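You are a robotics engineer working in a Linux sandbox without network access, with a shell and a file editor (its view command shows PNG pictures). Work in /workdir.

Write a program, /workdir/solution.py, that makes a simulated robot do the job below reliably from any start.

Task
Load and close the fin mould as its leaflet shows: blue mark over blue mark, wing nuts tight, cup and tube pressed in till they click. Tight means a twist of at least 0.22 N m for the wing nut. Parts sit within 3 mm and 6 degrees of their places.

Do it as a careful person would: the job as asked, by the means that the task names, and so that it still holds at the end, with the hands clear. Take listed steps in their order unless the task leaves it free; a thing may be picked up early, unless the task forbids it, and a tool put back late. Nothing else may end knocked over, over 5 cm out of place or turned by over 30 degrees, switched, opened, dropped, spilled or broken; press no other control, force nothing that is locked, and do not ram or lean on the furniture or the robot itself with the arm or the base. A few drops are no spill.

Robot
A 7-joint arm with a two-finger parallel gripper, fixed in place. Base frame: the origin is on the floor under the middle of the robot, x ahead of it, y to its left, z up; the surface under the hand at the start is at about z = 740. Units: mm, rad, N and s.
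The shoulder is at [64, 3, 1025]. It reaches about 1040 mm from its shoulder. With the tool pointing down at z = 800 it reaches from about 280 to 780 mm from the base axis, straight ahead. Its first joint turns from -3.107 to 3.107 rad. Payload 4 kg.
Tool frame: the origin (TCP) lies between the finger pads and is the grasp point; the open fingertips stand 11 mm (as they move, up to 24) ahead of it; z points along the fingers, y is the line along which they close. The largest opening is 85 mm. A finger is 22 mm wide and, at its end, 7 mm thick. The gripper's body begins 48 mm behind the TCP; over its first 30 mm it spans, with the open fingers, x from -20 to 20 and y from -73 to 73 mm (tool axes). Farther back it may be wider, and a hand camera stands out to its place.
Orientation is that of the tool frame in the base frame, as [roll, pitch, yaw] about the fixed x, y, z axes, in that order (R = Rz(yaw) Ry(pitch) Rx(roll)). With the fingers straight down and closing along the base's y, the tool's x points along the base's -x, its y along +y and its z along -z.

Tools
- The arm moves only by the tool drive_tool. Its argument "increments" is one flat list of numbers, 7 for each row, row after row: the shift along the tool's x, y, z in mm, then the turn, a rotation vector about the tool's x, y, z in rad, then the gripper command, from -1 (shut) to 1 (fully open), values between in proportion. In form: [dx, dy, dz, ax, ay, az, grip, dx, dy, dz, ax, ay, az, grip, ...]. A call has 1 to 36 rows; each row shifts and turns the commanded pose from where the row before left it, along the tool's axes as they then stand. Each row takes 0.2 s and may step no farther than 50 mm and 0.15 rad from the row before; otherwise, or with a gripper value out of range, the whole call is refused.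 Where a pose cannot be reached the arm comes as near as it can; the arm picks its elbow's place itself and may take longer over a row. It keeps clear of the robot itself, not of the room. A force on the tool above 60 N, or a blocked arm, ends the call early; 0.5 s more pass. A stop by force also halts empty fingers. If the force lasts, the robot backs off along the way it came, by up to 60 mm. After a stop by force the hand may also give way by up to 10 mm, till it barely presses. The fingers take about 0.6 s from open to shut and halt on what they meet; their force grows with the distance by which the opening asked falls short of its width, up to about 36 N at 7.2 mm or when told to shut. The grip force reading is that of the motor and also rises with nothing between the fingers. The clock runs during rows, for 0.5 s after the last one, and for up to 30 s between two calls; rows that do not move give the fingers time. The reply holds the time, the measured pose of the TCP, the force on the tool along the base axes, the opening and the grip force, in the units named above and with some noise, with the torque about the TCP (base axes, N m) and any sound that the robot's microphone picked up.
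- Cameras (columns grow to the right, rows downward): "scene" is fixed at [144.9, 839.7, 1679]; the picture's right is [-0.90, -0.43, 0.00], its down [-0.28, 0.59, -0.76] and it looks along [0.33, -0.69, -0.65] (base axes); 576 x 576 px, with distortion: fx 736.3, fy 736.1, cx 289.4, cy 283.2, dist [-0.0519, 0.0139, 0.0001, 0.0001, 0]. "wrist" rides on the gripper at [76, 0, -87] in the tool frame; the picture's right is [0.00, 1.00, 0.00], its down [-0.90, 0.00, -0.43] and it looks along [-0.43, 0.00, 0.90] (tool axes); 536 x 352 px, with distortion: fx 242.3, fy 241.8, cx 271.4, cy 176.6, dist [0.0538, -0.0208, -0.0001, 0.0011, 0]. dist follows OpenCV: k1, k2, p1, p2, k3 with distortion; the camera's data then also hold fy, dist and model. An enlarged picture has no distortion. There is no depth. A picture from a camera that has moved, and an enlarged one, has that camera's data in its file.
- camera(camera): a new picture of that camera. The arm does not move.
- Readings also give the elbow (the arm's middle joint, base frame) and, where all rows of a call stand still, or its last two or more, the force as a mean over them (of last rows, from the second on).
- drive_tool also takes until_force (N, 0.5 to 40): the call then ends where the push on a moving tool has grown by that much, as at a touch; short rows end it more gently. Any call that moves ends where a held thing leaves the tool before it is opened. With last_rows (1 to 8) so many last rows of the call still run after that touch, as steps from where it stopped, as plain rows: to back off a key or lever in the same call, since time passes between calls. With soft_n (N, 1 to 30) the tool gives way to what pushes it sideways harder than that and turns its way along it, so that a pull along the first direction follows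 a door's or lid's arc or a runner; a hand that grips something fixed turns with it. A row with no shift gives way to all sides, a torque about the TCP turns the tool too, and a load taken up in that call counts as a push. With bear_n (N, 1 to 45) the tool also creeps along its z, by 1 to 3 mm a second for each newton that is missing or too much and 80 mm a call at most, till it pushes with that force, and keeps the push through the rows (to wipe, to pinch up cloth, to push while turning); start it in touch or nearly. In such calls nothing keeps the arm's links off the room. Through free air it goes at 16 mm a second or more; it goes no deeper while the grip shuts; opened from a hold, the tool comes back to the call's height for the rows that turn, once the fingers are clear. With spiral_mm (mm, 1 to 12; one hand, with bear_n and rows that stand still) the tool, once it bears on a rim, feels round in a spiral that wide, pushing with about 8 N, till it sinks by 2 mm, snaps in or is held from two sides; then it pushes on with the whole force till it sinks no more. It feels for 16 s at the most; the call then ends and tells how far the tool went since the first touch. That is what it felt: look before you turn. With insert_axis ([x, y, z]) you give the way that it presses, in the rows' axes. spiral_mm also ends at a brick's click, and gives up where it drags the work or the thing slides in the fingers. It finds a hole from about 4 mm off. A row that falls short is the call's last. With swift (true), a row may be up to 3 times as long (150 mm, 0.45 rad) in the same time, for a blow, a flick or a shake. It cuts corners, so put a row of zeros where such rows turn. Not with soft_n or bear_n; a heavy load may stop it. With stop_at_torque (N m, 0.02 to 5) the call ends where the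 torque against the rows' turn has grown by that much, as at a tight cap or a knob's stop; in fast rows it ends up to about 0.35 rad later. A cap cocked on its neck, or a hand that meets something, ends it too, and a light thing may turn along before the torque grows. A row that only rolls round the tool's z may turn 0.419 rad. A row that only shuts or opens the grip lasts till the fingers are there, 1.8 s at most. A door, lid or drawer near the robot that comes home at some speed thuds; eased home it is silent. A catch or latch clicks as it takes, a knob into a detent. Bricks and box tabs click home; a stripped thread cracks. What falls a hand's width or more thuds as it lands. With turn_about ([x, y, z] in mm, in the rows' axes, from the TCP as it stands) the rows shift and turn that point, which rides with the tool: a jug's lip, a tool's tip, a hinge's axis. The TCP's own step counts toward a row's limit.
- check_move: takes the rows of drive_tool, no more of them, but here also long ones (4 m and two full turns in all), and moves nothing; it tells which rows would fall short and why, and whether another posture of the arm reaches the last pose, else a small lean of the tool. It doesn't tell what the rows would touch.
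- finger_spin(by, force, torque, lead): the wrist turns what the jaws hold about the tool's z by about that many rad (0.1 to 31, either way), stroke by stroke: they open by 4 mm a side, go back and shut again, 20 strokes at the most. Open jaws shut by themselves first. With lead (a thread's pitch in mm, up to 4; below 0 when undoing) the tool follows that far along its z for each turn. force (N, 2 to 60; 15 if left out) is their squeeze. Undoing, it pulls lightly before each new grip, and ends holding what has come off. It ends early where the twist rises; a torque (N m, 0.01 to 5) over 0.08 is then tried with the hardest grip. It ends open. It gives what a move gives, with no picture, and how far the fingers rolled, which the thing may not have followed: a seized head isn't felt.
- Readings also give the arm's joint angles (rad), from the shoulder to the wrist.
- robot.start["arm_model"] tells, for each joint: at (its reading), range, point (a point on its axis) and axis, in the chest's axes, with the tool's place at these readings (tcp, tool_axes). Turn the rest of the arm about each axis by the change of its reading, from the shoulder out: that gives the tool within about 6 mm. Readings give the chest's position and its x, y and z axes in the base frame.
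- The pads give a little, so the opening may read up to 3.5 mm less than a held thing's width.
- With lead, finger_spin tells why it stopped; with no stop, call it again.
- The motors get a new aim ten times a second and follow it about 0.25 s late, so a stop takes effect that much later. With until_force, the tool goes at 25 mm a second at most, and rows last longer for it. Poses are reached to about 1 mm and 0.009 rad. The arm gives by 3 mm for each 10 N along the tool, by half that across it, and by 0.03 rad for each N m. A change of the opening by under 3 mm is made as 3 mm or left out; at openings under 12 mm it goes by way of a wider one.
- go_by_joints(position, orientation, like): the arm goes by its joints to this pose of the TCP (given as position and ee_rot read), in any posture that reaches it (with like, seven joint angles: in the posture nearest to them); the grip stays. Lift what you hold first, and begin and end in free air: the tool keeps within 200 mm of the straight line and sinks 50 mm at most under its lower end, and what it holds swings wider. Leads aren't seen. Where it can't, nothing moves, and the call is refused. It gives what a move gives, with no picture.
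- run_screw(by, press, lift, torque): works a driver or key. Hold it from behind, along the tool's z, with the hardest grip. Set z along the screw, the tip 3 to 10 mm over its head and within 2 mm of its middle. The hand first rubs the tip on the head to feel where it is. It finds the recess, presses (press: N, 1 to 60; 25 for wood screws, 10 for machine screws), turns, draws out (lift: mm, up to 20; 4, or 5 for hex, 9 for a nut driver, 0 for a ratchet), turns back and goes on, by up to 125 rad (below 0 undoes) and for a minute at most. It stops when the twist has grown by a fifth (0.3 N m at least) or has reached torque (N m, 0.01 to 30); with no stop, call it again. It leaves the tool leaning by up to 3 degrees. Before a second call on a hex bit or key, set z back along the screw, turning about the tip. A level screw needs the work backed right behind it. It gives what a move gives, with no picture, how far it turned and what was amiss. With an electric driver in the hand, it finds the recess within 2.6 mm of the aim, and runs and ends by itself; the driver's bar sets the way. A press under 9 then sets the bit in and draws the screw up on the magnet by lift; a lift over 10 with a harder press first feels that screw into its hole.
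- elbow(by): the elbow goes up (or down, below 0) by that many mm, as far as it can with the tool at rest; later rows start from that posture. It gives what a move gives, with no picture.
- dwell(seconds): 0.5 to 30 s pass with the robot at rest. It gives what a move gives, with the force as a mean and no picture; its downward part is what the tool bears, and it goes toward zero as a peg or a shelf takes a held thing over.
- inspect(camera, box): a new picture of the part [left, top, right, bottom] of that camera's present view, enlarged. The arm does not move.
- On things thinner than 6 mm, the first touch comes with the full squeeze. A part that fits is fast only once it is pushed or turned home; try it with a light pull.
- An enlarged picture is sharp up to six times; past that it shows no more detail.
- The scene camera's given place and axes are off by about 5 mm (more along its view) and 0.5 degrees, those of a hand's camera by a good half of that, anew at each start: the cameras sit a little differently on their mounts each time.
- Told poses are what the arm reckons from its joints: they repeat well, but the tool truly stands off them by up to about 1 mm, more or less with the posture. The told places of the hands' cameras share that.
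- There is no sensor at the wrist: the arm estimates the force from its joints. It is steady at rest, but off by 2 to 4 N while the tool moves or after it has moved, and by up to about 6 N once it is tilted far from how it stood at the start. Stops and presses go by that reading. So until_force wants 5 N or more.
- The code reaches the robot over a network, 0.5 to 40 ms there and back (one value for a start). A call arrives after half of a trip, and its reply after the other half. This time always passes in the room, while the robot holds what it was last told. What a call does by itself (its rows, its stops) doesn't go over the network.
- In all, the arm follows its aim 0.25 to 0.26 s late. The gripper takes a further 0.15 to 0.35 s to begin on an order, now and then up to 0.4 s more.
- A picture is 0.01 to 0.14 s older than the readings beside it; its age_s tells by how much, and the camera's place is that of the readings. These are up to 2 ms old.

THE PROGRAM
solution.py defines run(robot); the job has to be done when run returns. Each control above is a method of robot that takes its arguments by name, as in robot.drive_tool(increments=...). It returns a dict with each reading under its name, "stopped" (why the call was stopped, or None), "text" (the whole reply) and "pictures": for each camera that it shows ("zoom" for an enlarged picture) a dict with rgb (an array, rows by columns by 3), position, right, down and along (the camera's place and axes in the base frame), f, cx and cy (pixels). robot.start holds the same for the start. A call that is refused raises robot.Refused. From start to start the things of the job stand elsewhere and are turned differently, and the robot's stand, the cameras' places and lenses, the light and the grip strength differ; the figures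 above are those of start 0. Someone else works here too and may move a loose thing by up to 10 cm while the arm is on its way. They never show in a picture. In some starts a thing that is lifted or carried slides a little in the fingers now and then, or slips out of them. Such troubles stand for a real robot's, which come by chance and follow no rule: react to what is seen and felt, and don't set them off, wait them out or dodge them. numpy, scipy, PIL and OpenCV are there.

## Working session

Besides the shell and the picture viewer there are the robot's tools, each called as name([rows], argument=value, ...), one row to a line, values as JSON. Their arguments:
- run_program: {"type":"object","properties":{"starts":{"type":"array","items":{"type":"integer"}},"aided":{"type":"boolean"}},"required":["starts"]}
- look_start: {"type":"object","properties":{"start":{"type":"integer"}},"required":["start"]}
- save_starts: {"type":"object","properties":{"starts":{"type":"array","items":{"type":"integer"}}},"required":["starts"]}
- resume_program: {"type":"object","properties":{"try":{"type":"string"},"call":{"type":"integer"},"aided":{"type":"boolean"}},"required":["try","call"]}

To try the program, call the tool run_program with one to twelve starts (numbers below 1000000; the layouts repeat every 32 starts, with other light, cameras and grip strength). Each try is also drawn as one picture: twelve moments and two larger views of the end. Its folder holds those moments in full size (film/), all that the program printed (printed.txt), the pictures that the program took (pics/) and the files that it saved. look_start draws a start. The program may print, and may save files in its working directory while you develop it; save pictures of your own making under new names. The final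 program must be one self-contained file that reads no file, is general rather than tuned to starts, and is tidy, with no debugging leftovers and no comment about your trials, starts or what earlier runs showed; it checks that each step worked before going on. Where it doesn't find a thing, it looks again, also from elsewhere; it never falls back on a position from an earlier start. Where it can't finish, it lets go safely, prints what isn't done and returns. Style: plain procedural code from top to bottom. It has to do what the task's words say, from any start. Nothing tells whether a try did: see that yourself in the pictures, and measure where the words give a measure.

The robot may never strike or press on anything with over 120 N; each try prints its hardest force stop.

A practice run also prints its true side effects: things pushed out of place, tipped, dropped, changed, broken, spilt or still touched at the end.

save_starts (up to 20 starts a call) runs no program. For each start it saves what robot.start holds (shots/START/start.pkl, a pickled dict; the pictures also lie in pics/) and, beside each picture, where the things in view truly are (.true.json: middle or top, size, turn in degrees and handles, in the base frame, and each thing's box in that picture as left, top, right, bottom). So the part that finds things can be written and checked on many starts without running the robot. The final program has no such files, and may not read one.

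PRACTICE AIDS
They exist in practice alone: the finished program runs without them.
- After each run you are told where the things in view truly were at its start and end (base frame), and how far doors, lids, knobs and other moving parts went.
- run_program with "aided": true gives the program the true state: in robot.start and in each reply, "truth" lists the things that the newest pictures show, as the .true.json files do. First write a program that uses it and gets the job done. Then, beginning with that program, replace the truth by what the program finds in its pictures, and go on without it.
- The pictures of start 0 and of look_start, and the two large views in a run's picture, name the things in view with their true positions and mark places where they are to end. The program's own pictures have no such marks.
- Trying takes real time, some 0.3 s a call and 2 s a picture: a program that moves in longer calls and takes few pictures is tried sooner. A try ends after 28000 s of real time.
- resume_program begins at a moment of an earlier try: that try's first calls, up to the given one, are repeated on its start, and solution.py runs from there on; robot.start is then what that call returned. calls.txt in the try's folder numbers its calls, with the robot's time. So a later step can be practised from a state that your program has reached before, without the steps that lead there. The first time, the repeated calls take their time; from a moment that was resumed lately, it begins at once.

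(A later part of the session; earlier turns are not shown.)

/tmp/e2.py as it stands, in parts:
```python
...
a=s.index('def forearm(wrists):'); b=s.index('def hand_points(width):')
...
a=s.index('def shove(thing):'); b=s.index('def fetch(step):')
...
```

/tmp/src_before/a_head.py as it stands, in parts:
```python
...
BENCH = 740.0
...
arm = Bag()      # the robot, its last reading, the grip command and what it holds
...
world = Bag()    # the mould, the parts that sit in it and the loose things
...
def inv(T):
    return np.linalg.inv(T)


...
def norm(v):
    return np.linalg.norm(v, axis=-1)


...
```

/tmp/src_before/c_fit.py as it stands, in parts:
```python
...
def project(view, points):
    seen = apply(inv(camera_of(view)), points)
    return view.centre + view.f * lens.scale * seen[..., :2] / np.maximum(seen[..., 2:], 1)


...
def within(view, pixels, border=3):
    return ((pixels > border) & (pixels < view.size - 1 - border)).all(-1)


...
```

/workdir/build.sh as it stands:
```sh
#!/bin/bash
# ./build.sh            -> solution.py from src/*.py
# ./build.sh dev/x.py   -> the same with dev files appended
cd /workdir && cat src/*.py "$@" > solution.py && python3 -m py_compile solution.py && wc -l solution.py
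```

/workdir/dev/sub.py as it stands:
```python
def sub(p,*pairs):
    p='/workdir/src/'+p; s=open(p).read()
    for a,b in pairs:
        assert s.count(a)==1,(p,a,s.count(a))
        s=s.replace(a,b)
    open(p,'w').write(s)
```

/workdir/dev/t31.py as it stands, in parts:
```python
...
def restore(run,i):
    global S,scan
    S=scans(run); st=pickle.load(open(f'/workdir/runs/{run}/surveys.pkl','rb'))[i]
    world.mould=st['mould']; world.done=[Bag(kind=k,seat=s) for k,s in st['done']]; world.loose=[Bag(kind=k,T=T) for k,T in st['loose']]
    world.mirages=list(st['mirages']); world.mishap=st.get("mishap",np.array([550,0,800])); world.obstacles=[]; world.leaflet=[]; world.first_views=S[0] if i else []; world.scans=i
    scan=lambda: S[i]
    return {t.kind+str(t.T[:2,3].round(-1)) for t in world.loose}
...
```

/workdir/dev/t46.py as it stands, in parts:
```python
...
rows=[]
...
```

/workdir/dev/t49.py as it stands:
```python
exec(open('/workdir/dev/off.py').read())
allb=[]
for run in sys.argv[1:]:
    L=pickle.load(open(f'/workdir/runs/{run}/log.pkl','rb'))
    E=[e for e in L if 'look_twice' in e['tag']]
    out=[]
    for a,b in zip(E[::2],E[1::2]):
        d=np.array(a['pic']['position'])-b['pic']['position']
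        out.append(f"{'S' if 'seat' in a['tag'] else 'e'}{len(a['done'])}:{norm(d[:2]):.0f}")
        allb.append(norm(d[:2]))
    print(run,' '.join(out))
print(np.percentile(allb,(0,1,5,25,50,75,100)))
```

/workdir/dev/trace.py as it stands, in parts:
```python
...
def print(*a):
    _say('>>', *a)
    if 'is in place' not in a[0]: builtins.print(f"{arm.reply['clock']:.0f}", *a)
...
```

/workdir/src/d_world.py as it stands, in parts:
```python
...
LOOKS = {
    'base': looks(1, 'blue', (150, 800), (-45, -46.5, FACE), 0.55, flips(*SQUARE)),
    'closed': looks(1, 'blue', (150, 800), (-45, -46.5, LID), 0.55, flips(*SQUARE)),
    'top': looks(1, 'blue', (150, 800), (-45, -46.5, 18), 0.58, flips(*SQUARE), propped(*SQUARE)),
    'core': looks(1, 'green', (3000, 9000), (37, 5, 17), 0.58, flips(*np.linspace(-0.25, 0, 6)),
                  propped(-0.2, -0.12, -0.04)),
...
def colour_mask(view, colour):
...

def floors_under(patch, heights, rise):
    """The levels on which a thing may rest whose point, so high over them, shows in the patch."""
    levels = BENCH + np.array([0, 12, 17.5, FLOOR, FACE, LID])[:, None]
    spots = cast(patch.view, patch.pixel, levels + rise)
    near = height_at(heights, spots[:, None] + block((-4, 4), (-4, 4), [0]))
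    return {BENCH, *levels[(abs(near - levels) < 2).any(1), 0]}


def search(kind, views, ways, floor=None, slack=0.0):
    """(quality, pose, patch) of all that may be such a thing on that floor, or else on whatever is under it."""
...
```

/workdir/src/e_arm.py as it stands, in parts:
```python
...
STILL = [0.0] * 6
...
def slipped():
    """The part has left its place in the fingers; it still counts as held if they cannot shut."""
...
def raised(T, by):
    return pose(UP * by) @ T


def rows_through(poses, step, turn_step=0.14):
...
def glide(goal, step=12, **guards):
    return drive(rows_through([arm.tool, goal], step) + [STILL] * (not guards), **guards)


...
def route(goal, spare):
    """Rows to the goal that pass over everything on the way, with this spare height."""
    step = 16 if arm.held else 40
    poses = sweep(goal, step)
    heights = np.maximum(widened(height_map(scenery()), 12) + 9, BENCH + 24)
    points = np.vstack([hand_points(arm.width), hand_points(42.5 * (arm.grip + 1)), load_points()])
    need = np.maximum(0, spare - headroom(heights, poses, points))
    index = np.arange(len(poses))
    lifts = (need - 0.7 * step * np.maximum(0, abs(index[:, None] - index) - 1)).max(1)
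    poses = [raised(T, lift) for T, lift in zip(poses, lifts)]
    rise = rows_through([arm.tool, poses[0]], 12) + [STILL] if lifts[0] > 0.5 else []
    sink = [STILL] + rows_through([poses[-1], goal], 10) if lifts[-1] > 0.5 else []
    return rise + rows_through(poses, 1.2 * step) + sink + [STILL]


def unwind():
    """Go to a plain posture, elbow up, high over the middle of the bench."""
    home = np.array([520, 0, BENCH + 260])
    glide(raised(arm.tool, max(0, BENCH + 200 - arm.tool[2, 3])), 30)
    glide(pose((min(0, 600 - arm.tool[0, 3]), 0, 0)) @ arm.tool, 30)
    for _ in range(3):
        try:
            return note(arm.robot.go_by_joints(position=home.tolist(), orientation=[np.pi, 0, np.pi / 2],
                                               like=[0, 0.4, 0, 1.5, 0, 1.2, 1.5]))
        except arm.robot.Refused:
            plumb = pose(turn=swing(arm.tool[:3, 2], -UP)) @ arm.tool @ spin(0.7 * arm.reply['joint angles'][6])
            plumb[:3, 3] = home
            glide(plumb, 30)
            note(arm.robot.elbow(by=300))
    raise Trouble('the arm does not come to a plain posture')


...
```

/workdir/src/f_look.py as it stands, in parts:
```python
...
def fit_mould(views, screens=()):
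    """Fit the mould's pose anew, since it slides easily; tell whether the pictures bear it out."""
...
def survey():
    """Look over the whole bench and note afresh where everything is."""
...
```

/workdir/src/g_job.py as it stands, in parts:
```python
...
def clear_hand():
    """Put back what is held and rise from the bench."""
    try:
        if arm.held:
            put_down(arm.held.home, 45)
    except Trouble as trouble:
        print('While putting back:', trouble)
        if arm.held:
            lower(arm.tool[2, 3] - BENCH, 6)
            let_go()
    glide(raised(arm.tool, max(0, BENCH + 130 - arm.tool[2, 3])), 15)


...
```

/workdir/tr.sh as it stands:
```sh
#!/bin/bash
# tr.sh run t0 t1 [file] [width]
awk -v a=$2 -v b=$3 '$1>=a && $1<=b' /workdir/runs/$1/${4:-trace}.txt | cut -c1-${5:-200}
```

```bash
cd /workdir && cat > dev/chk.py <<'EOF'
import glob,re,sys
for f in sorted(glob.glob(f'/workdir/runs/{sys.argv[1]}*/trace.txt')):
    L=open(f).read().splitlines()
    tw=[re.search(r'-> (\S+)',l)[1] for l in L if 'twist_felt' in l]
    snaps=[l.split()[0] for l in L if '!!' in l and 'snap' in l]
    odd=[' '.join(l.split()[:5])[:70] for l in L if re.search(r'(sink|start_thread|tighten)\(.*-> False|FAILED|fit_mould.*False|press\((top|core|bush|dowel)|shove|thud|pop|blocked',l)]
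    pr=[re.search(r'proud (\S+)',l)[1] for i,l in enumerate(L[:-1]) if 'proud' in l and 'is in place' in L[i+1]]
    print(f.split('/')[3],'twist',tw,'snaps',len(snaps),'proud',' '.join(pr),'\n   ',odd if odd else '')
EOF
python3 dev/chk.py 032; python3 dev/t49.py $(cd runs; ls -d 032_*) | tail -1
```

```text
032_start2 twist ['0.16', '0.76', '0.66'] snaps 2 proud 0.5 0.6 0.0 -0.7 0.8 0.6 0.9 0.8 0.4 -0.1 
    
032_start32 twist ['0.65', '0.83'] snaps 2 proud 0.7 0.6 0.2 -0.3 -0.3 1.0 0.5 -0.1 0.8 1.2 
    
032_start33 twist ['0.72', '0.78'] snaps 2 proud 0.4 1.0 0.3 0.2 0.5 1.5 1.5 0.7 0.6 0.4 
    
032_start36 twist ['0.17', '0.81', '0.67'] snaps 2 proud 0.7 1.2 0.2 0.5 1.9 1.4 1.0 1.1 1.1 0.8 
    
032_start37 twist ['0.04', '0.82', '0.11', '0.70'] snaps 2 proud 0.6 0.7 0.2 0.5 0.4 0.4 1.6 0.3 0.2 0.7 
    ['151.6 recheck FAILED q0.03 n85']
032_start38 twist ['0.83', '0.71'] snaps 2 proud 0.3 1.1 -0.2 -0.1 1.6 0.8 1.4 0.7 0.4 0.5 
    
032_start40 twist ['0.82', '0.61'] snaps 2 proud 0.6 0.7 0.4 0.9 1.0 3.0 0.8 1.2 0.8 1.2 
    
032_start41 twist ['0.61', '0.83'] snaps 2 proud 0.4 0.4 0.2 0.5 -0.4 0.4 0.7 -0.1 0.3 0.4 
    
032_start43 twist ['0.73', '0.65'] snaps 2 proud 0.7 0.7 0.3 0.6 0.7 1.4 0.3 0.5 0.4 0.3 
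    
032_start45 twist ['0.10', '0.73', '0.13', '0.71'] snaps 2 proud 0.8 0.5 0.1 0.3 0.4 1.5 -0.4 0.6 0.6 0.9 
    
032_start47 twist ['0.98', '0.72'] snaps 2 proud 0.3 0.3 0.5 0.2 0.3 1.7 1.0 1.0 0.6 0.5 
    
032_start51 twist ['0.67', '0.26', '0.72'] snaps 2 proud 0.8 1.2 0.8 1.0 1.1 2.0 1.8 1.2 0.5 0.6 
    
[108.272 108.412 109.274 110.944 125.816 127.886 171.814]
```

```bash
cd /workdir && python3 - <<'EOF'
exec(open('/workdir/dev/sub.py').read())
sub('g_job.py',("    glide(raised(arm.tool, max(0, BENCH + 130 - arm.tool[2, 3])), 15)\n","    rise()\n"))
sub('e_arm.py',
('''def unwind():
''','''def rise():
    glide(raised(arm.tool, max(0, BENCH + 200 - arm.tool[2, 3])), 15)


def unwind():
'''),
("    glide(raised(arm.tool, max(0, BENCH + 200 - arm.tool[2, 3])), 30)\n","    rise()\n"),
("""    rise = rows_through([arm.tool, poses[0]], 12) + [STILL] if lifts[0] > 0.5 else []
    sink = [STILL] + rows_through([poses[-1], goal], 10) if lifts[-1] > 0.5 else []
    return rise + rows_through(poses, 1.2 * step) + sink + [STILL]
""","""    up = rows_through([arm.tool, poses[0]], 12) + [STILL] if lifts[0] > 0.5 else []
    down = [STILL] + rows_through([poses[-1], goal], 10) if lifts[-1] > 0.5 else []
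    return up + rows_through(poses, 1.2 * step) + down + [STILL]
"""))
sub('d_world.py',
("def floors_under(patch, heights, rise):","def floors_under(patch, heights, height):"),
("levels + rise)","levels + height)"))
EOF
cat > dev/fake.py <<'EOF'


# ================================================================ DEV: a part is reported to have slid, once per step
_faked = set(); _drive3 = drive
def drive(rows, **guards):
    k = len(world.done)
    if arm.held and not guards and len(rows) > 8 and k not in _faked and traceback.extract_stack()[-2].name == 'travel':
        _faked.add(k)
        _drive3(rows[:len(rows) * 2 // 3])
        if arm.held.kind in ('nut', 'cup', 'dowel'):   # it hangs lower than believed
            arm.held.T = arm.held.gripped = inv(arm.tool) @ raised(arm.tool @ arm.held.T, 11)
        raise slipped()
    return _drive3(rows, **guards)
EOF
cat dev/modeB.py dev/modeC.py; ./build.sh dev/trace.py dev/collect.py dev/fake.py
```

```text
STOP_AFTER = 4
SKIP_KINDS = ('dowel', 'bush')
1803 solution.py
```

run_program(starts=[66,72])

```text
start 66: the program ran to its end; ended at 1554 s after 1239 calls; force stops 0; side effects: none; picture: runs/033_start66/film.png
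truly, at the start (base frame, mm): fin mould middle [571.0, 60.0, 770.0], turned -180.0 degrees; steel dowel middle [761.0, -273.0, 758.0], turned 166.0 degrees; steel dowel middle [728.0, -41.0, 758.0], turned 112.0 degrees; brass bush middle [543.0, -222.0, 749.0], turned -87.0 degrees; brass bush middle [744.0, 25.0, 749.0], turned -168.0 degrees; green fin core middle [494.0, -119.0, 749.0], turned 148.0 degrees; mould top middle [586.0, 351.0, 764.0], turned -75.0 degrees; wing nut middle [639.0, -157.0, 751.0], turned -109.0 degrees; wing nut middle [493.0, -233.0, 751.0], turned -49.0 degrees; red pouring cup middle [758.0, -228.0, 755.0], turned 100.0 degrees; white vent tube middle [704.0, -192.0, 775.0], turned -91.0 degrees; zinc anode middle [515.0, -380.0, 748.0], turned -10.0 degrees; brown mailer left inner wall middle [530.0, -496.0, 741.0], turned to 0.0 degrees (shut 90.0, open 0.0); black cleat middle [635.0, -380.0, 748.0], turned 5.0 degrees; brown mailer left front ear middle [446.0, -576.0, 741.0], turned to -0.0 degrees (shut 90.0, open 0.0); brown mailer left wall top middle [530.0, -530.0, 741.0], turned to 0.0 degrees (shut 90.0, open 0.0)
truly, at the end (base frame, mm): fin mould middle [571.0, 60.0, 770.0], turned -180.0 degrees; steel dowel middle [481.0, 24.0, 776.0], turned -49.0 degrees; steel dowel middle [661.0, 24.0, 776.0], turned 176.0 degrees; mould top middle [571.0, 61.0, 798.0], turned -180.0 degrees; wing nut middle [665.0, 69.0, 803.0], turned -83.0 degrees; wing nut middle [477.0, 68.0, 803.0], turned 98.0 degrees; red pouring cup middle [621.0, 69.0, 804.0], turned -37.0 degrees; white vent tube middle [519.0, 48.0, 809.0], turned -69.0 degrees; drilled block middle [704.0, -174.0, 749.0], turned -91.0 degrees
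truly, parts that move: brown mailer left inner wall turns from 90 (shut) to 0 (open) degrees: 0 at the start, 0 to 0 on the way, 0 at the end; brown mailer left front ear turns from 90 (shut) to 0 (open) degrees: -0 at the start, -0 to -0 on the way, -0 at the end; brown mailer left wall top turns from 90 (shut) to 0 (open) degrees: 0 at the start, 0 to 0 on the way, 0 at the end; brown mailer left outer wall turns from 90 (shut) to 0 (open) degrees: -0 at the start, -0 to -0 on the way, -0 at the end; brown mailer left lid wing turns from 90 (shut) to 0 (open) degrees: 0 at the start, 0 to 0 on the way, 0 at the end
79 At the dowel: the dowel slipped in the fingers
190 At the dowel: the dowel slipped in the fingers
195 While putting back: the dowel is not seen in the fingers
316 At the bush: the bush slipped in the fingers
408 At the bush: the bush slipped in the fingers
511 At the core: the core slipped in the fingers
604 At the top: the top slipped in the fingers
702 At the nut: the nut slipped in the fingers
968 At the nut: the nut slipped in the fingers
1253 At the cup: the cup slipped in the fingers
1432 At the tube: the tube slipped in the fingers
1554 The mould is loaded and closed.

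start 72: the program ran to its end; ended at 1652 s after 1370 calls; force stops 0; side effects: none; picture: runs/033_start72/film.png
truly, at the start (base frame, mm): fin mould middle [427.0, 157.0, 770.0], turned -86.0 degrees; steel dowel middle [635.0, 97.0, 758.0], turned -102.0 degrees; steel dowel middle [700.0, -59.0, 758.0], turned -169.0 degrees; brass bush middle [699.0, -252.0, 749.0], turned 77.0 degrees; brass bush middle [646.0, 147.0, 749.0], turned 24.0 degrees; green fin core middle [513.0, -59.0, 749.0], turned -82.0 degrees; mould top middle [683.0, 291.0, 764.0], turned -97.0 degrees; wing nut middle [464.0, -255.0, 751.0], turned 121.0 degrees; wing nut middle [598.0, 110.0, 751.0], turned -93.0 degrees; red pouring cup middle [679.0, 48.0, 755.0], turned 177.0 degrees; white vent tube middle [629.0, -184.0, 775.0], turned -85.0 degrees; zinc anode middle [465.0, -330.0, 748.0], turned -10.0 degrees; black cleat middle [585.0, -330.0, 748.0], turned 5.0 degrees; drilled block middle [627.0, -167.0, 749.0], turned -85.0 degrees; brown mailer left inner wall middle [480.0, -446.0, 741.0], turned to 0.0 degrees (shut 90.0, open 0.0); brown mailer left wall top middle [480.0, -480.0, 741.0], turned to 0.0 degrees (shut 90.0, open 0.0)
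truly, at the end (base frame, mm): fin mould middle [425.0, 158.0, 770.0], turned -87.0 degrees; steel dowel middle [456.0, 249.0, 776.0], turned -98.0 degrees; steel dowel middle [465.0, 69.0, 776.0], turned -144.0 degrees; green fin core middle [424.0, 156.0, 774.0], turned -87.0 degrees; mould top middle [425.0, 157.0, 798.0], turned -87.0 degrees; wing nut middle [422.0, 63.0, 803.0], turned -86.0 degrees; wing nut middle [412.0, 251.0, 803.0], turned -55.0 degrees; red pouring cup middle [414.0, 206.0, 804.0], turned 12.0 degrees; white vent tube middle [440.0, 106.0, 809.0], turned -18.0 degrees; drilled block middle [627.0, -166.0, 749.0], turned -85.0 degrees
truly, parts that move: brown mailer left inner wall turns from 90 (shut) to 0 (open) degrees: 0 at the start, 0 to 0 on the way, 0 at the end; brown mailer left wall top turns from 90 (shut) to 0 (open) degrees: 0 at the start, 0 to 0 on the way, 0 at the end; brown mailer left outer wall turns from 90 (shut) to 0 (open) degrees: -0 at the start, -0 to -0 on the way, -0 at the end; brown mailer left back ear turns from 90 (shut) to 0 (open) degrees: 0 at the start, 0 to 0 on the way, 0 at the end; brown mailer left front ear turns from 90 (shut) to 0 (open) degrees: -0 at the start, -0 to -0 on the way, -0 at the end; brown mailer left lid wing turns from 90 (shut) to 0 (open) degrees: 0 at the start, 0 to 0 on the way, 0 at the end
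82 At the dowel: the dowel slipped in the fingers
183 At the dowel: the dowel slipped in the fingers
274 At the bush: the bush slipped in the fingers
370 At the bush: the bush slipped in the fingers
432 At the bush: the bush is not where it was
565 At the core: the core slipped in the fingers
658 At the top: the top slipped in the fingers
759 At the nut: the nut slipped in the fingers
1027 At the nut: the nut slipped in the fingers
1084 At the nut: the nut is not where it was
1404 At the cup: the cup slipped in the fingers
1410 While putting back: the cup is not seen in the fingers
1544 At the tube: the tube slipped in the fingers
1652 The mould is loaded and closed.
```

```bash
cd /workdir && ./build.sh dev/trace.py dev/collect.py dev/drops.py
```

```text
1826 solution.py
```

run_program(starts=[67,69,74,77,80,82], aided=true)

```text
start 67: the program ran to its end; ended at 2362 s after 1962 calls; force stops 0; side effects: none; picture: runs/034_start67/film.png
truly, at the start (base frame, mm): fin mould middle [491.0, 72.0, 770.0], turned -91.0 degrees; steel dowel middle [618.0, -44.0, 758.0], turned 29.0 degrees; steel dowel middle [427.0, -137.0, 758.0], turned 36.0 degrees; brass bush middle [628.0, 137.0, 749.0], turned -159.0 degrees; brass bush middle [437.0, -183.0, 749.0], turned 164.0 degrees; green fin core middle [351.0, -129.0, 749.0], turned -89.0 degrees; mould top middle [427.0, 397.0, 764.0], turned 145.0 degrees; wing nut middle [468.0, -97.0, 751.0], turned -9.0 degrees; wing nut middle [353.0, -1.0, 751.0], turned 27.0 degrees; red pouring cup middle [519.0, -210.0, 755.0], turned 23.0 degrees; white vent tube middle [618.0, -207.0, 775.0], turned -98.0 degrees
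truly, at the end (base frame, mm): fin mould middle [484.0, 71.0, 770.0], turned -93.0 degrees; steel dowel middle [525.0, 159.0, 776.0], turned 54.0 degrees; steel dowel middle [517.0, -21.0, 776.0], turned 60.0 degrees; brass bush middle [499.0, 117.0, 774.0], turned -177.0 degrees; green fin core middle [474.0, 39.0, 783.0], turned -93.0 degrees; mould top middle [374.0, 198.0, 780.0], turned -128.0 degrees; wing nut middle [481.0, 165.0, 803.0], turned 133.0 degrees; wing nut middle [517.0, 5.0, 785.0], turned 52.0 degrees; red pouring cup middle [488.0, 128.0, 799.0], turned -151.0 degrees; white vent tube middle [527.0, -104.0, 746.0], turned -65.0 degrees
truly, parts that move: brown mailer left inner wall turns from 90 (shut) to 0 (open) degrees: 0 at the start, 0 to 0 on the way, 0 at the end; brown mailer left wall top turns from 90 (shut) to 0 (open) degrees: 0 at the start, 0 to 0 on the way, 0 at the end; brown mailer left back ear turns from 90 (shut) to 0 (open) degrees: 0 at the start, 0 to 0 on the way, 0 at the end; brown mailer left lid wing turns from 90 (shut) to 0 (open) degrees: 0 at the start, 0 to 0 on the way, 0 at the end; brown mailer left outer wall turns from 90 (shut) to 0 (open) degrees: -0 at the start, -0 to -0 on the way, -0 at the end
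74 At the dowel: the dowel was dropped
184 At the dowel: the dowel was dropped
358 At the bush: the bush was dropped
414 At the bush: the fingers did not close on the bush
506 At the bush: the bush slipped out of the fingers
601 At the bush: the bush was dropped
691 At the core: the core was dropped
757 At the top: the top was dropped
989 At the top: the top does not go in
1069 At the nut: the nut was dropped
1144 At the nut: the mould is not where it was
1284 At the nut: the mould is not where it was
1486 At the nut: no nut is to be seen
1563 At the nut: the mould is not where it was
1627 At the nut: the mould is not where it was
1686 At the nut: no nut is to be seen
1759 GIVING UP ON nut
1782 At the cup: the cup was dropped
1859 At the cup: the cup is not in its seat
1956 At the cup: the cup is not in its seat
1996 At the cup: the mould is not where it was
2021 GIVING UP ON cup
2044 At the tube: the tube was dropped
2154 At the tube: the mould is not where it was
2219 At the tube: the mould is not where it was
2310 At the tube: the mould is not where it was
2359 GIVING UP ON tube
2362 The mould is loaded and closed.

start 69: the program ran to its end; ended at 2500 s after 1838 calls; force stops 0; side effects: none; picture: runs/034_start69/film.png
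truly, at the start (base frame, mm): fin mould middle [660.0, 60.0, 770.0], turned -97.0 degrees; steel dowel middle [755.0, -208.0, 758.0], turned 117.0 degrees; steel dowel middle [533.0, -110.0, 758.0], turned 119.0 degrees; brass bush middle [540.0, -167.0, 749.0], turned -140.0 degrees; brass bush middle [583.0, -293.0, 749.0], turned -124.0 degrees; green fin core middle [358.0, -283.0, 749.0], turned -103.0 degrees; mould top middle [443.0, 172.0, 764.0], turned 118.0 degrees; wing nut middle [522.0, 3.0, 751.0], turned 137.0 degrees; wing nut middle [522.0, -260.0, 751.0], turned 104.0 degrees; red pouring cup middle [441.0, -277.0, 755.0], turned -145.0 degrees; white vent tube middle [659.0, -253.0, 775.0], turned -87.0 degrees
truly, at the end (base frame, mm): fin mould middle [633.0, 53.0, 770.0], turned -95.0 degrees; steel dowel middle [661.0, -39.0, 776.0], turned 52.0 degrees; steel dowel middle [676.0, 140.0, 776.0], turned 29.0 degrees; green fin core middle [631.0, 52.0, 787.0], turned -95.0 degrees; mould top middle [581.0, 387.0, 764.0], turned -74.0 degrees; wing nut middle [519.0, 14.0, 751.0], turned 98.0 degrees; wing nut middle [522.0, -260.0, 751.0], turned 104.0 degrees; red pouring cup middle [441.0, -277.0, 755.0], turned -145.0 degrees; white vent tube middle [659.0, -253.0, 775.0], turned -87.0 degrees
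truly, parts that move: brown mailer left inner wall turns from 90 (shut) to 0 (open) degrees: 0 at the start, 0 to 0 on the way, 0 at the end; brown mailer left wall top turns from 90 (shut) to 0 (open) degrees: 0 at the start, 0 to 0 on the way, 0 at the end; brown mailer left outer wall turns from 90 (shut) to 0 (open) degrees: -0 at the start, -0 to -0 on the way, -0 at the end
70 At the dowel: the dowel was dropped
164 At the dowel: the dowel is not seen in the fingers
272 At the dowel: the dowel is not seen in the fingers
430 At the dowel: the dowel was dropped
576 At the bush: the bush was dropped
648 At the bush: no bush is to be seen
703 At the bush: the bush was dropped
754 At the bush: no bush is to be seen
786 At the bush: no bush is to be seen
808 GIVING UP ON bush
836 At the core: the core was dropped
1035 At the core: the core does not go home
1313 At the core: the core does not go home
1582 At the core: the core does not go in
1621 GIVING UP ON core
1642 At the top: the top was dropped
1912 At the top: the top does not go in
2199 At the top: the top does not go in
2458 At the top: the top does not go in
2497 GIVING UP ON top
2497 At the top: stop
2500 Not done: top, nut, nut, cup, tube

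start 74: the program ran to its end; ended at 1912 s after 1472 calls; force stops 0; side effects: none; picture: runs/034_start74/film.png
truly, at the start (base frame, mm): fin mould middle [539.0, 42.0, 770.0], turned 88.0 degrees; steel dowel middle [472.0, -195.0, 758.0], turned 52.0 degrees; steel dowel middle [406.0, -106.0, 758.0], turned 121.0 degrees; brass bush middle [413.0, -32.0, 749.0], turned 56.0 degrees; brass bush middle [503.0, -136.0, 749.0], turned 79.0 degrees; green fin core middle [400.0, 79.0, 749.0], turned -76.0 degrees; mould top middle [532.0, 301.0, 764.0], turned -30.0 degrees; wing nut middle [738.0, -54.0, 751.0], turned -44.0 degrees; wing nut middle [678.0, 150.0, 751.0], turned 134.0 degrees; red pouring cup middle [579.0, -122.0, 755.0], turned -67.0 degrees; white vent tube middle [668.0, -130.0, 775.0], turned -86.0 degrees; zinc anode middle [465.0, -330.0, 748.0], turned -10.0 degrees; black cleat middle [585.0, -330.0, 748.0], turned 5.0 degrees; drilled block middle [667.0, -112.0, 749.0], turned -86.0 degrees; brown mailer left inner wall middle [480.0, -446.0, 741.0], turned to 0.0 degrees (shut 90.0, open 0.0)
truly, at the end (base frame, mm): fin mould middle [539.0, 42.0, 770.0], turned 89.0 degrees; steel dowel middle [505.0, 133.0, 776.0], turned -155.0 degrees; steel dowel middle [501.0, -47.0, 776.0], turned -167.0 degrees; mould top middle [539.0, 42.0, 798.0], turned 89.0 degrees; wing nut middle [632.0, -39.0, 754.0], turned 119.0 degrees; wing nut middle [545.0, -52.0, 803.0], turned -108.0 degrees; red pouring cup middle [546.0, -9.0, 804.0], turned -144.0 degrees; white vent tube middle [527.0, 94.0, 809.0], turned 6.0 degrees; drilled block middle [666.0, -112.0, 749.0], turned -86.0 degrees; fin mould leaflet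 middle [890.0, 27.0, 873.0], turned -89.0 degrees
truly, parts that move: brown mailer left inner wall turns from 90 (shut) to 0 (open) degrees: 0 at the start, 0 to 0 on the way, 0 at the end; brown mailer left wall top turns from 90 (shut) to 0 (open) degrees: 0 at the start, 0 to 0 on the way, 0 at the end; brown mailer left back ear turns from 90 (shut) to 0 (open) degrees: 0 at the start, 0 to 0 on the way, 0 at the end; brown mailer left outer wall turns from 90 (shut) to 0 (open) degrees: -0 at the start, -0 to -0 on the way, -0 at the end; brown mailer left front ear turns from 90 (shut) to 0 (open) degrees: -0 at the start, -0 to -0 on the way, -0 at the end
84 At the dowel: the dowel was dropped
206 At the dowel: the dowel was dropped
271 At the dowel: no dowel is to be seen
419 At the bush: the bush was dropped
512 At the bush: the bush was dropped
613 At the core: the core was dropped
708 At the top: the top was dropped
818 At the nut: the nut was dropped
902 At the nut: the nut slipped out of the fingers
1205 At the nut: no nut is to be seen
1279 At the nut: no nut is to be seen
1346 At the nut: no nut is to be seen
1409 At the nut: no nut is to be seen
1478 GIVING UP ON nut
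1507 At the cup: the cup was dropped
1665 At the tube: the tube was dropped
1732 At the tube: no tube is to be seen
1912 The mould is loaded and closed.

start 77: the program ran to its end; ended at 1922 s after 1489 calls; force stops 0; side effects: none; picture: runs/034_start77/film.png
truly, at the start (base frame, mm): fin mould middle [520.0, 228.0, 770.0], turned -15.0 degrees; steel dowel middle [487.0, -69.0, 758.0], turned 88.0 degrees; steel dowel middle [559.0, -66.0, 758.0], turned 80.0 degrees; brass bush middle [708.0, -89.0, 749.0], turned -141.0 degrees; brass bush middle [751.0, -67.0, 749.0], turned 78.0 degrees; green fin core middle [362.0, -152.0, 749.0], turned 168.0 degrees; mould top middle [465.0, 452.0, 764.0], turned -23.0 degrees; wing nut middle [485.0, -167.0, 751.0], turned 44.0 degrees; wing nut middle [454.0, 76.0, 751.0], turned 98.0 degrees; red pouring cup middle [369.0, -64.0, 755.0], turned 63.0 degrees; white vent tube middle [606.0, -52.0, 775.0], turned -90.0 degrees; black cleat middle [535.0, -280.0, 748.0], turned 5.0 degrees; zinc anode middle [415.0, -280.0, 748.0], turned -10.0 degrees; brown mailer left inner wall middle [430.0, -396.0, 741.0], turned to 0.0 degrees (shut 90.0, open 0.0); drilled block middle [606.0, -34.0, 749.0], turned -90.0 degrees; brown mailer left wall top middle [430.0, -430.0, 741.0], turned to 0.0 degrees (shut 90.0, open 0.0)
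truly, at the end (base frame, mm): fin mould middle [520.0, 227.0, 770.0], turned -15.0 degrees; steel dowel middle [443.0, 285.0, 776.0], turned 135.0 degrees; steel dowel middle [617.0, 239.0, 776.0], turned 123.0 degrees; brass bush middle [580.0, -97.0, 747.0], turned -6.0 degrees; mould top middle [521.0, 227.0, 798.0], turned -15.0 degrees; wing nut middle [609.0, 196.0, 803.0], turned 103.0 degrees; wing nut middle [428.0, 244.0, 803.0], turned 125.0 degrees; red pouring cup middle [471.0, 232.0, 804.0], turned 8.0 degrees; white vent tube middle [575.0, 227.0, 809.0], turned -179.0 degrees; fin mould leaflet middle [797.0, 245.0, 873.0], turned -88.0 degrees; drilled block middle [610.0, -35.0, 749.0], turned -88.0 degrees
truly, parts that move: brown mailer left inner wall turns from 90 (shut) to 0 (open) degrees: 0 at the start, 0 to 0 on the way, 0 at the end; brown mailer left wall top turns from 90 (shut) to 0 (open) degrees: 0 at the start, 0 to 0 on the way, 0 at the end; brown mailer left back ear turns from 90 (shut) to 0 (open) degrees: 0 at the start, 0 to 0 on the way, 0 at the end; brown mailer left lid wing turns from 90 (shut) to 0 (open) degrees: 0 at the start, 0 to 0 on the way, 0 at the end; brown mailer left outer wall turns from 90 (shut) to 0 (open) degrees: -0 at the start, -0 to -0 on the way, -0 at the end
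81 At the dowel: the dowel was dropped
199 At the dowel: the dowel was dropped
344 At the bush: the bush was dropped
450 At the bush: the bush was dropped
521 At the bush: the bush cannot be gripped where it is
586 At the bush: the bush cannot be gripped where it is
631 At the bush: no bush is to be seen
676 GIVING UP ON bush
694 At the core: the core was dropped
793 At the top: the top was dropped
903 At the nut: the nut was dropped
1224 At the nut: the nut was dropped
1512 At the cup: the cup was dropped
1578 At the cup: the cup slipped out of the fingers
1753 At the tube: the tube was dropped
1922 The mould is loaded and closed.

start 80: the program ran to its end; ended at 1526 s after 1215 calls; force stops 0; side effects: none; picture: runs/034_start80/film.png
truly, at the start (base frame, mm): fin mould middle [623.0, 107.0, 770.0], turned -165.0 degrees; steel dowel middle [455.0, -32.0, 758.0], turned 117.0 degrees; steel dowel middle [550.0, -254.0, 758.0], turned -82.0 degrees; brass bush middle [439.0, 81.0, 749.0], turned 171.0 degrees; brass bush middle [710.0, -28.0, 749.0], turned 32.0 degrees; green fin core middle [401.0, -143.0, 749.0], turned -83.0 degrees; mould top middle [448.0, 375.0, 764.0], turned 108.0 degrees; wing nut middle [745.0, -133.0, 751.0], turned 54.0 degrees; wing nut middle [534.0, -152.0, 751.0], turned -84.0 degrees; red pouring cup middle [507.0, -228.0, 755.0], turned -174.0 degrees; white vent tube middle [645.0, -139.0, 775.0], turned -86.0 degrees; zinc anode middle [465.0, -330.0, 748.0], turned -10.0 degrees; drilled block middle [644.0, -122.0, 749.0], turned -86.0 degrees; black cleat middle [585.0, -330.0, 748.0], turned 5.0 degrees
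truly, at the end (base frame, mm): fin mould middle [619.0, 106.0, 770.0], turned -166.0 degrees; steel dowel middle [715.0, 94.0, 776.0], turned 131.0 degrees; steel dowel middle [541.0, 49.0, 776.0], turned -19.0 degrees; brass bush middle [668.0, 106.0, 774.0], turned -77.0 degrees; brass bush middle [675.0, 67.0, 783.0], turned 24.0 degrees; green fin core middle [619.0, 107.0, 774.0], turned -166.0 degrees; mould top middle [566.0, 372.0, 764.0], turned -105.0 degrees; wing nut middle [745.0, -133.0, 751.0], turned 54.0 degrees; wing nut middle [534.0, -152.0, 751.0], turned -84.0 degrees; red pouring cup middle [507.0, -228.0, 755.0], turned -174.0 degrees; white vent tube middle [645.0, -139.0, 775.0], turned -86.0 degrees
truly, parts that move: brown mailer left inner wall turns from 90 (shut) to 0 (open) degrees: 0 at the start, 0 to 0 on the way, 0 at the end; brown mailer left wall top turns from 90 (shut) to 0 (open) degrees: 0 at the start, 0 to 0 on the way, 0 at the end; brown mailer left outer wall turns from 90 (shut) to 0 (open) degrees: -0 at the start, -0 to -0 on the way, -0 at the end; brown mailer left back ear turns from 90 (shut) to 0 (open) degrees: 0 at the start, 0 to 0 on the way, 0 at the end; brown mailer left front ear turns from 90 (shut) to 0 (open) degrees: -0 at the start, -0 to -0 on the way, -0 at the end
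80 At the dowel: the dowel was dropped
200 At the dowel: the dowel was dropped
298 At the bush: the bush was dropped
359 At the bush: no bush is to be seen
395 At the bush: no bush is to be seen
436 At the bush: no bush is to be seen
467 At the bush: no bush is to be seen
493 GIVING UP ON bush
520 At the core: the core was dropped
568 At the core: the core is not where it was
700 At the top: the top was dropped
944 At the top: the top does not go in
1249 At the top: the top does not go in
1479 At the top: the top does not go in
1523 GIVING UP ON top
1523 At the top: stop
1526 Not done: top, nut, nut, cup, tube

start 82: the program ran to its end; ended at 2728 s after 2052 calls; force stops 0; side effects: none; picture: runs/034_start82/film.png
truly, at the start (base frame, mm): fin mould middle [680.0, 15.0, 770.0], turned -30.0 degrees; steel dowel middle [642.0, -207.0, 758.0], turned -1.0 degrees; steel dowel middle [404.0, -180.0, 758.0], turned -161.0 degrees; brass bush middle [517.0, -166.0, 749.0], turned -170.0 degrees; brass bush middle [637.0, -354.0, 749.0], turned 152.0 degrees; green fin core middle [495.0, -319.0, 749.0], turned -6.0 degrees; mould top middle [564.0, 352.0, 764.0], turned 27.0 degrees; wing nut middle [525.0, -231.0, 751.0], turned -169.0 degrees; wing nut middle [820.0, -166.0, 751.0], turned -82.0 degrees; red pouring cup middle [745.0, -164.0, 755.0], turned 180.0 degrees; white vent tube middle [705.0, -248.0, 775.0], turned -90.0 degrees; zinc anode middle [515.0, -430.0, 748.0], turned -10.0 degrees; drilled block middle [705.0, -230.0, 749.0], turned -90.0 degrees; black cleat middle [635.0, -430.0, 748.0], turned 5.0 degrees; brown mailer left inner wall middle [530.0, -546.0, 741.0], turned to 0.0 degrees (shut 90.0, open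 0.0)
truly, at the end (base frame, mm): fin mould middle [656.0, 8.0, 770.0], turned -36.0 degrees; steel dowel middle [605.0, 89.0, 776.0], turned -70.0 degrees; green fin core middle [504.0, -111.0, 749.0], turned -105.0 degrees; mould top middle [656.0, 7.0, 798.0], turned -36.0 degrees; wing nut middle [575.0, 57.0, 803.0], turned 81.0 degrees; wing nut middle [727.0, -54.0, 803.0], turned -95.0 degrees; red pouring cup middle [611.0, 30.0, 804.0], turned -104.0 degrees; white vent tube middle [705.0, -14.0, 809.0], turned -47.0 degrees; drilled block middle [705.0, -230.0, 749.0], turned -90.0 degrees; fin mould leaflet middle [968.0, -76.0, 873.0], turned -90.0 degrees
truly, parts that move: brown mailer left inner wall turns from 90 (shut) to 0 (open) degrees: 0 at the start, 0 to 0 on the way, 0 at the end; brown mailer left wall top turns from 90 (shut) to 0 (open) degrees: 0 at the start, 0 to 0 on the way, 0 at the end; brown mailer left outer wall turns from 90 (shut) to 0 (open) degrees: -0 at the start, -0 to -0 on the way, -0 at the end
75 At the dowel: the dowel was dropped
141 At the dowel: the dowel cannot be gripped where it is
284 At the dowel: the dowel was dropped
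338 At the dowel: the dowel cannot be gripped where it is
386 At the dowel: the dowel cannot be gripped where it is
434 At the dowel: the dowel cannot be gripped where it is
467 GIVING UP ON dowel
490 At the bush: the bush was dropped
580 At the bush: the bush was dropped
681 At the core: the core was dropped
928 At the core: the core does not go in
1233 At the core: the core does not go in
1490 At the core: the core does not go in
1535 GIVING UP ON core
1556 At the top: the top was dropped
1668 At the nut: the nut was dropped
1974 At the nut: the nut was dropped
2255 At the cup: the cup was dropped
2417 At the tube: the tube was dropped
2463 At the tube: no tube is to be seen
2546 At the tube: the tube is not where it was
2728 The mould is loaded and closed.
```

```bash
cd /workdir; ./tr.sh 034_start80 295 495 trace 240 | grep -v "fit_mould\|unwind"; echo; ./tr.sh 034_start74 1195 1350 trace 240| grep -v "fit_mould\|unwind"; echo;  ./tr.sh 034_start69 570 810 trace 200| grep -v "fit_mould\|unwind\|measure_load\|lower\|aim"
```

```text
 298.0 DROP bush 8 15 [676.1,92.7,823.1 h73 t0.2] [([439.0, 81.0, 749.0], 0), ([684.0, 68.0, 783.0], 0)]
 298.0 >> At the bush: the bush was dropped
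 320.9 survey() -> None top[447.7,375.2,740.0 h107 t0.0] core[395.6,-95.6,740.0 h-83 t0.0] cup[509.9,-248.7,756.3 h-156 t89.1] tube[645.4,-140.0,750.0 h-9 t0.0] block[643.9,-119.9,740.0 h-86 t0.0] nut[534.0,-152.7,740.0 h-85 t0.0] nut[746.2
 329.8 find_in_seat(bush) -> None q0.10 n86 #31
 329.8 plan_move(bush[439.7,80.6,739.6 h-38 t0.0],..,False,0) -> way(c1.73 w14 o28 pick[442.2,81.6,773.6 h22 t7.5] place[670.1,108.6,799.5 h135 t7.5]) 
 333.3   recheck(bush[439.7,80.6,739.6 h22 t0.0],..,6) -> None q0.85 n85 #32
 340.5   measure_load() -> None [ 1.44  0.04 34.48] z[-0.13 -0.01 -0.99] x[ 0.99  0.   -0.13] w13.6 q0.83 n59 #33
 341.7 take(bush[439.7,80.6,739.6 h-38 t0.0],way(c1.73 w14 o28 pick[442.2,81.6,773.6 h22 t7.5] place[670.1,108.6,799.5 h135 t7.5]),..) -> None [441.5,80.7,787.3 h22 t7.6] F[-1.7, -0.2, -1.7] Tz0.06 w13.6 q[0.3 0.7 0.4]
 346.6   measure_load() -> None [ 1.37  0.06 34.48] z[-0.13 -0.01 -0.99] x[ 0.99  0.   -0.13] w13.6 q0.74 n59 #34
 350.5 aim(bush,0,0) -> None 
 352.2   lower(16.77,6) -> False [670.0,109.1,799.8 h135 t8.3] F[1.7, -1.2, 1.1] Tz0.35 w13.6 q[-0.1  0.9  2. ]
 352.2 sink(bush) -> True left -0.0
 359.2 find_in_seat(bush) -> [671.8,107.3,765.3 h-166 t0.8] dz -0.2 proud -0.1 q0.74 n85 #37
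 359.2 >> The bush is in place.
 359.2 >> At the bush: no bush is to be seen
 385.8 survey() -> None top[448.1,374.9,740.0 h107 t0.0] core[395.9,-95.5,740.0 h-84 t0.0] cup[509.6,-248.7,755.5 h-150 t88.2] tube[645.5,-139.8,750.0 h-10 t0.0] block[644.1,-120.1,740.0 h-86 t0.0] nut[534.2,-152.7,740.0 h-84 t0.0] nut[746.
 394.9 find_in_seat(bush) -> None q-0.01 n85 #40
 394.9 >> At the bush: no bush is to be seen
 431.8       recheck FAILED q0.44 n94 #42
 431.8   borne_out(bush[504.7,128.0,781.1 h175 t87.5]) -> False 
 431.8 survey() -> None top[447.9,375.0,740.0 h107 t0.0] core[395.4,-95.7,740.0 h-83 t0.0] cup[509.9,-248.8,755.7 h-170 t89.5] tube[645.3,-140.1,750.0 h-6 t0.0] block[643.7,-120.1,740.0 h-86 t0.0] nut[533.9,-152.8,740.0 h-84 t0.0] nut[745.9
 435.9 find_in_seat(bush) -> None q-0.04 n85 #44
 435.9 >> At the bush: no bush is to be seen
 458.9 survey() -> None top[447.6,375.1,740.0 h107 t0.0] core[395.3,-95.7,740.0 h-83 t0.0] cup[509.8,-248.9,756.0 h-148 t89.3] tube[645.3,-140.2,750.0 h-5 t0.0] block[643.6,-120.0,740.0 h-86 t0.0] nut[533.8,-153.0,740.0 h-85 t0.0] nut[745.8
 467.0 find_in_seat(bush) -> None q-0.04 n85 #47
 467.0 >> At the bush: no bush is to be seen
 493.3 survey() -> None top[448.2,374.9,740.0 h107 t0.0] core[395.8,-95.8,740.0 h-84 t0.0] cup[509.5,-248.9,756.1 h-142 t87.6] tube[645.5,-140.1,750.0 h-6 t0.0] block[643.9,-120.3,740.0 h-86 t0.0] nut[534.2,-152.8,740.0 h-84 t0.0] nut[746.1
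 493.3 >> GIVING UP ON bush
 493.3 >> The bush is in place.
 493.3 plan_move(core[395.8,-95.8,740.0 h-84 t0.0],..,False,0) -> way(c1.12 w56 o70 pick[399.0,-123.7,769.5 h96 t0.0] place[641.7,112.3,795.0 h15 t0.0]) 

1196.4   twist_felt() -> 0.68 [545.1,-52.3,822.1 h43 t0.2] F[-0.7, 1.0, -0.1] Tz0.68 w16.0 q[-1.2  1.2  0.1]
1201.9   !! out of reach, approached as far as the arm can: row 1 [545.2,-51.8,851.9 h42 t0.1] F[-2.4, -0.9, -0.2] Tz0.06 w55.8 q[-0.1  0.9  0.8]
1201.9 tighten(nut,[544.6,-52.0,798.9 h-140 t0.7]) -> True [545.2,-51.8,851.9 h42 t0.1] F[-2.4, -0.9, -0.2] Tz0.06 w55.8 q[-0.1  0.9  0.8]
1204.8 find_in_seat(nut) -> [544.8,-53.1,792.2 h-108 t1.3] dz 0.2 proud 0.7 q0.67 n155 #112
1204.8 >> The nut is in place.
1204.8 >> At the nut: no nut is to be seen
1266.8       recheck FAILED q0.24 n97 #114
1266.8   borne_out(nut[623.8,-36.8,747.9 h-48 t50.8]) -> False 
1272.2       recheck FAILED q0.13 n102 #115
1272.2   borne_out(nut[323.5,456.2,760.1 h-56 t30.8]) -> False 
1272.2 survey() -> None cup[597.7,-114.5,758.0 h-62 t88.6] tube[668.2,-130.7,750.0 h21 t0.0] block[666.6,-111.0,740.0 h-86 t0.0] leaflet [795.9,11.9,740.0 h1 t0.0]
1278.6 find_in_seat(nut) -> None q0.10 n152 #117
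1278.6 >> At the nut: no nut is to be seen
1338.9       recheck FAILED q0.34 n149 #119
1338.9   borne_out(nut[621.1,-26.4,751.4 h74 t68.3]) -> False 
1342.4       recheck FAILED q0.50 n147 #120
1342.4   borne_out(nut[626.7,-48.4,750.0 h129 t73.0]) -> False 
1342.4 survey() -> None cup[597.8,-114.3,756.7 h-62 t88.4] tube[668.5,-131.1,750.0 h21 t0.0] block[667.2,-111.1,740.0 h-86 t0.0] leaflet [796.0,0.0,740.0 h0 t0.0]
1346.0 find_in_seat(nut) -> None q0.02 n155 #122
1346.0 >> At the nut: no nut is to be seen

 575.7 DROP bush 11 23 [621.9,-3.0,818.6 h-19 t1.6] [([610.0, -26.0, 783.0], 0), ([583.0, -293.0, 749.0], 0)]
 575.7 >> At the bush: the bush was dropped
 603.6 survey() -> None top[442.9,171.7,740.0 h118 t0.0] core[368.9,-236.3,740.0 h-103 t0.0] cup[452.9,-293.9,754.5 h-129 t86.8] tube[660.0,-253.1,750.0 h1 t0.0] block[658.7,-233.1,740.0 h-87 t0.0] nu
 617.0 find_in_seat(bush) -> None q0.02 n85 #58
 617.0 plan_move(bush[583.3,-293.7,739.6 h-50 t0.0],..,False,0) -> way(c1.43 w14 o28 pick[583.3,-293.7,773.7 h40 t0.0] place[677.3,105.5,799.6 h38 t0.0]) 
 620.9   recheck(bush[583.3,-293.7,739.6 h40 t0.0],..,6) -> None q0.80 n85 #59
 629.6 take(bush[583.3,-293.7,739.6 h-50 t0.0],way(c1.43 w14 o28 pick[583.3,-293.7,773.7 h40 t0.0] place[677.3,105.5,799.6 h38 t0.0]),..) -> None [582.8,-293.0,786.6 h39 t0.4] F[-0.9, -0.5, 1.8] Tz-0.
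 642.3 sink(bush) -> True left -0.7
 648.3 find_in_seat(bush) -> [677.9,106.1,765.7 h-98 t0.2] dz 0.2 proud 0.3 q0.77 n85 #64
 648.3 >> The bush is in place.
 648.3 >> At the bush: no bush is to be seen
 683.2     recheck(bush[609.7,-25.6,773.6 h13 t0.0],..,6,3) -> None q0.81 n85 #66
 683.2   borne_out(bush[609.7,-25.6,773.6 h13 t0.0]) -> True 
 683.2 survey() -> None top[443.0,171.6,740.0 h118 t0.0] core[369.0,-236.6,740.0 h-104 t0.0] cup[452.7,-294.3,754.2 h-137 t87.9] tube[659.7,-253.4,750.0 h1 t0.0] block[658.6,-233.3,740.0 h-87 t0.0] nu
 686.5 find_in_seat(bush) -> None q0.03 n85 #68
 690.3 recheck(bush[609.8,-25.9,774.8 h12 t0.0],..,6,3) -> None q0.81 n85 #69
 690.3 plan_move(bush[609.9,-25.9,774.9 h11 t0.0],..,False,0) -> way(c1.47 w14 o28 pick[609.9,-25.9,809.0 h11 t0.0] place[651.6,108.9,799.6 h23 t0.0]) 
 693.1   recheck(bush[609.9,-25.9,774.9 h11 t0.0],..,1.50) -> None q0.79 n85 #70
 698.0 take(bush[609.9,-25.9,774.9 h11 t0.0],way(c1.47 w14 o28 pick[609.9,-25.9,809.0 h11 t0.0] place[651.6,108.9,799.6 h23 t0.0]),..) -> None [610.2,-25.6,822.6 h11 t0.2] F[0.2, -0.8, 0.9] Tz-0.21 w1
 702.9 DROP bush 6 14 [641.5,79.2,823.1 h21 t0.4] [([648.0, 56.0, 772.0], 90), ([678.0, 106.0, 774.0], 0)]
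 702.9 >> At the bush: the bush was dropped
 749.7       recheck FAILED q0.20 n85 #73
 749.7   borne_out(bush[356.7,-234.6,760.1 h4 t35.0]) -> False 
 749.7 survey() -> None top[442.8,171.7,740.0 h118 t0.0] core[368.7,-235.8,740.0 h-103 t0.0] cup[452.6,-293.1,754.8 h-137 t87.7] tube[659.7,-253.1,750.0 h1 t0.0] block[658.5,-233.3,740.0 h-87 t0.0] nu
 754.4 find_in_seat(bush) -> None q-0.02 n85 #75
 754.4 >> At the bush: no bush is to be seen
 776.8 survey() -> None top[442.9,171.5,740.0 h118 t0.0] core[369.0,-236.5,740.0 h-103 t0.0] cup[453.4,-293.9,755.5 h-131 t87.2] tube[659.9,-253.1,750.0 h-0 t0.0] block[658.8,-233.2,740.0 h-87 t0.0] n
 785.9 find_in_seat(bush) -> None q-0.02 n85 #78
 785.9 >> At the bush: no bush is to be seen
 808.4 survey() -> None top[443.0,171.6,740.0 h118 t0.0] core[369.0,-236.6,740.0 h-104 t0.0] cup[452.5,-294.5,754.4 h-130 t88.0] tube[659.6,-253.4,750.0 h1 t0.0] block[658.5,-233.3,740.0 h-87 t0.0] nu
 808.4 >> GIVING UP ON bush
 808.4 >> The bush is in place.
 808.4 plan_move(core[369.0,-236.6,740.0 h-104 t0.0],..,False,0) -> way(c1.18 w56 o70 pick[362.4,-263.9,769.5 h76 t0.0] place[661.5,79.3,795.0 h83 t0.0]) 
```

```bash
cd /workdir && cat > dev/t50.py <<'EOF'
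import sys
args=sys.argv[1:]; sys.argv=sys.argv[:1]
exec(open('/workdir/dev/t31.py').read())
import re
def survey_index(run,t):
    ts=[float(l.split()[0]) for l in open(f'/workdir/runs/{run}/trace.txt') if ' survey() ' in l]
    return [i for i,x in enumerate(ts) if x>t]
def crops(run,t,kind,p,count=3,per=3):
    rows=[]
    for i in survey_index(run,t)[:count]:
        restore(run,i); p=np.array(p,float)
        vs=[v for v in S[i] if within(v,project(v,p),15)]
        vs.sort(key=lambda v:norm(v.told[:3,3]-p)); row=[]
        for v in vs[:per]:
            u=project(v,p); im=cv2.getRectSubPix(np.ascontiguousarray(v.rgb[:,:,::-1]).astype(np.uint8),(70,70),tuple(map(float,u)))
            m=cv2.getRectSubPix(colour_mask(v,LOOKS[kind].colour)*255,(70,70),tuple(map(float,u)))
            row+= [cv2.resize(im,None,fx=3,fy=3,interpolation=cv2.INTER_CUBIC),cv2.resize(np.dstack([m]*3),None,fx=3,fy=3,interpolation=cv2.INTER_NEAREST)]
        row+=[np.zeros((210,210,3),np.uint8)]*(2*per-len(row))
        rows.append(np.hstack(row))
    return np.vstack(rows)
if args and args[0]=='crops':
    cv2.imwrite('/workdir/v/a.png',np.vstack([crops('034_start80',298,'bush',(684,68,783),2),crops('034_start69',703,'bush',(648,56,772),2),crops('034_start74',1205,'nut',(632,-39,754),2)]))
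EOF
python3 dev/t50.py crops
```

```text
(no output)
```

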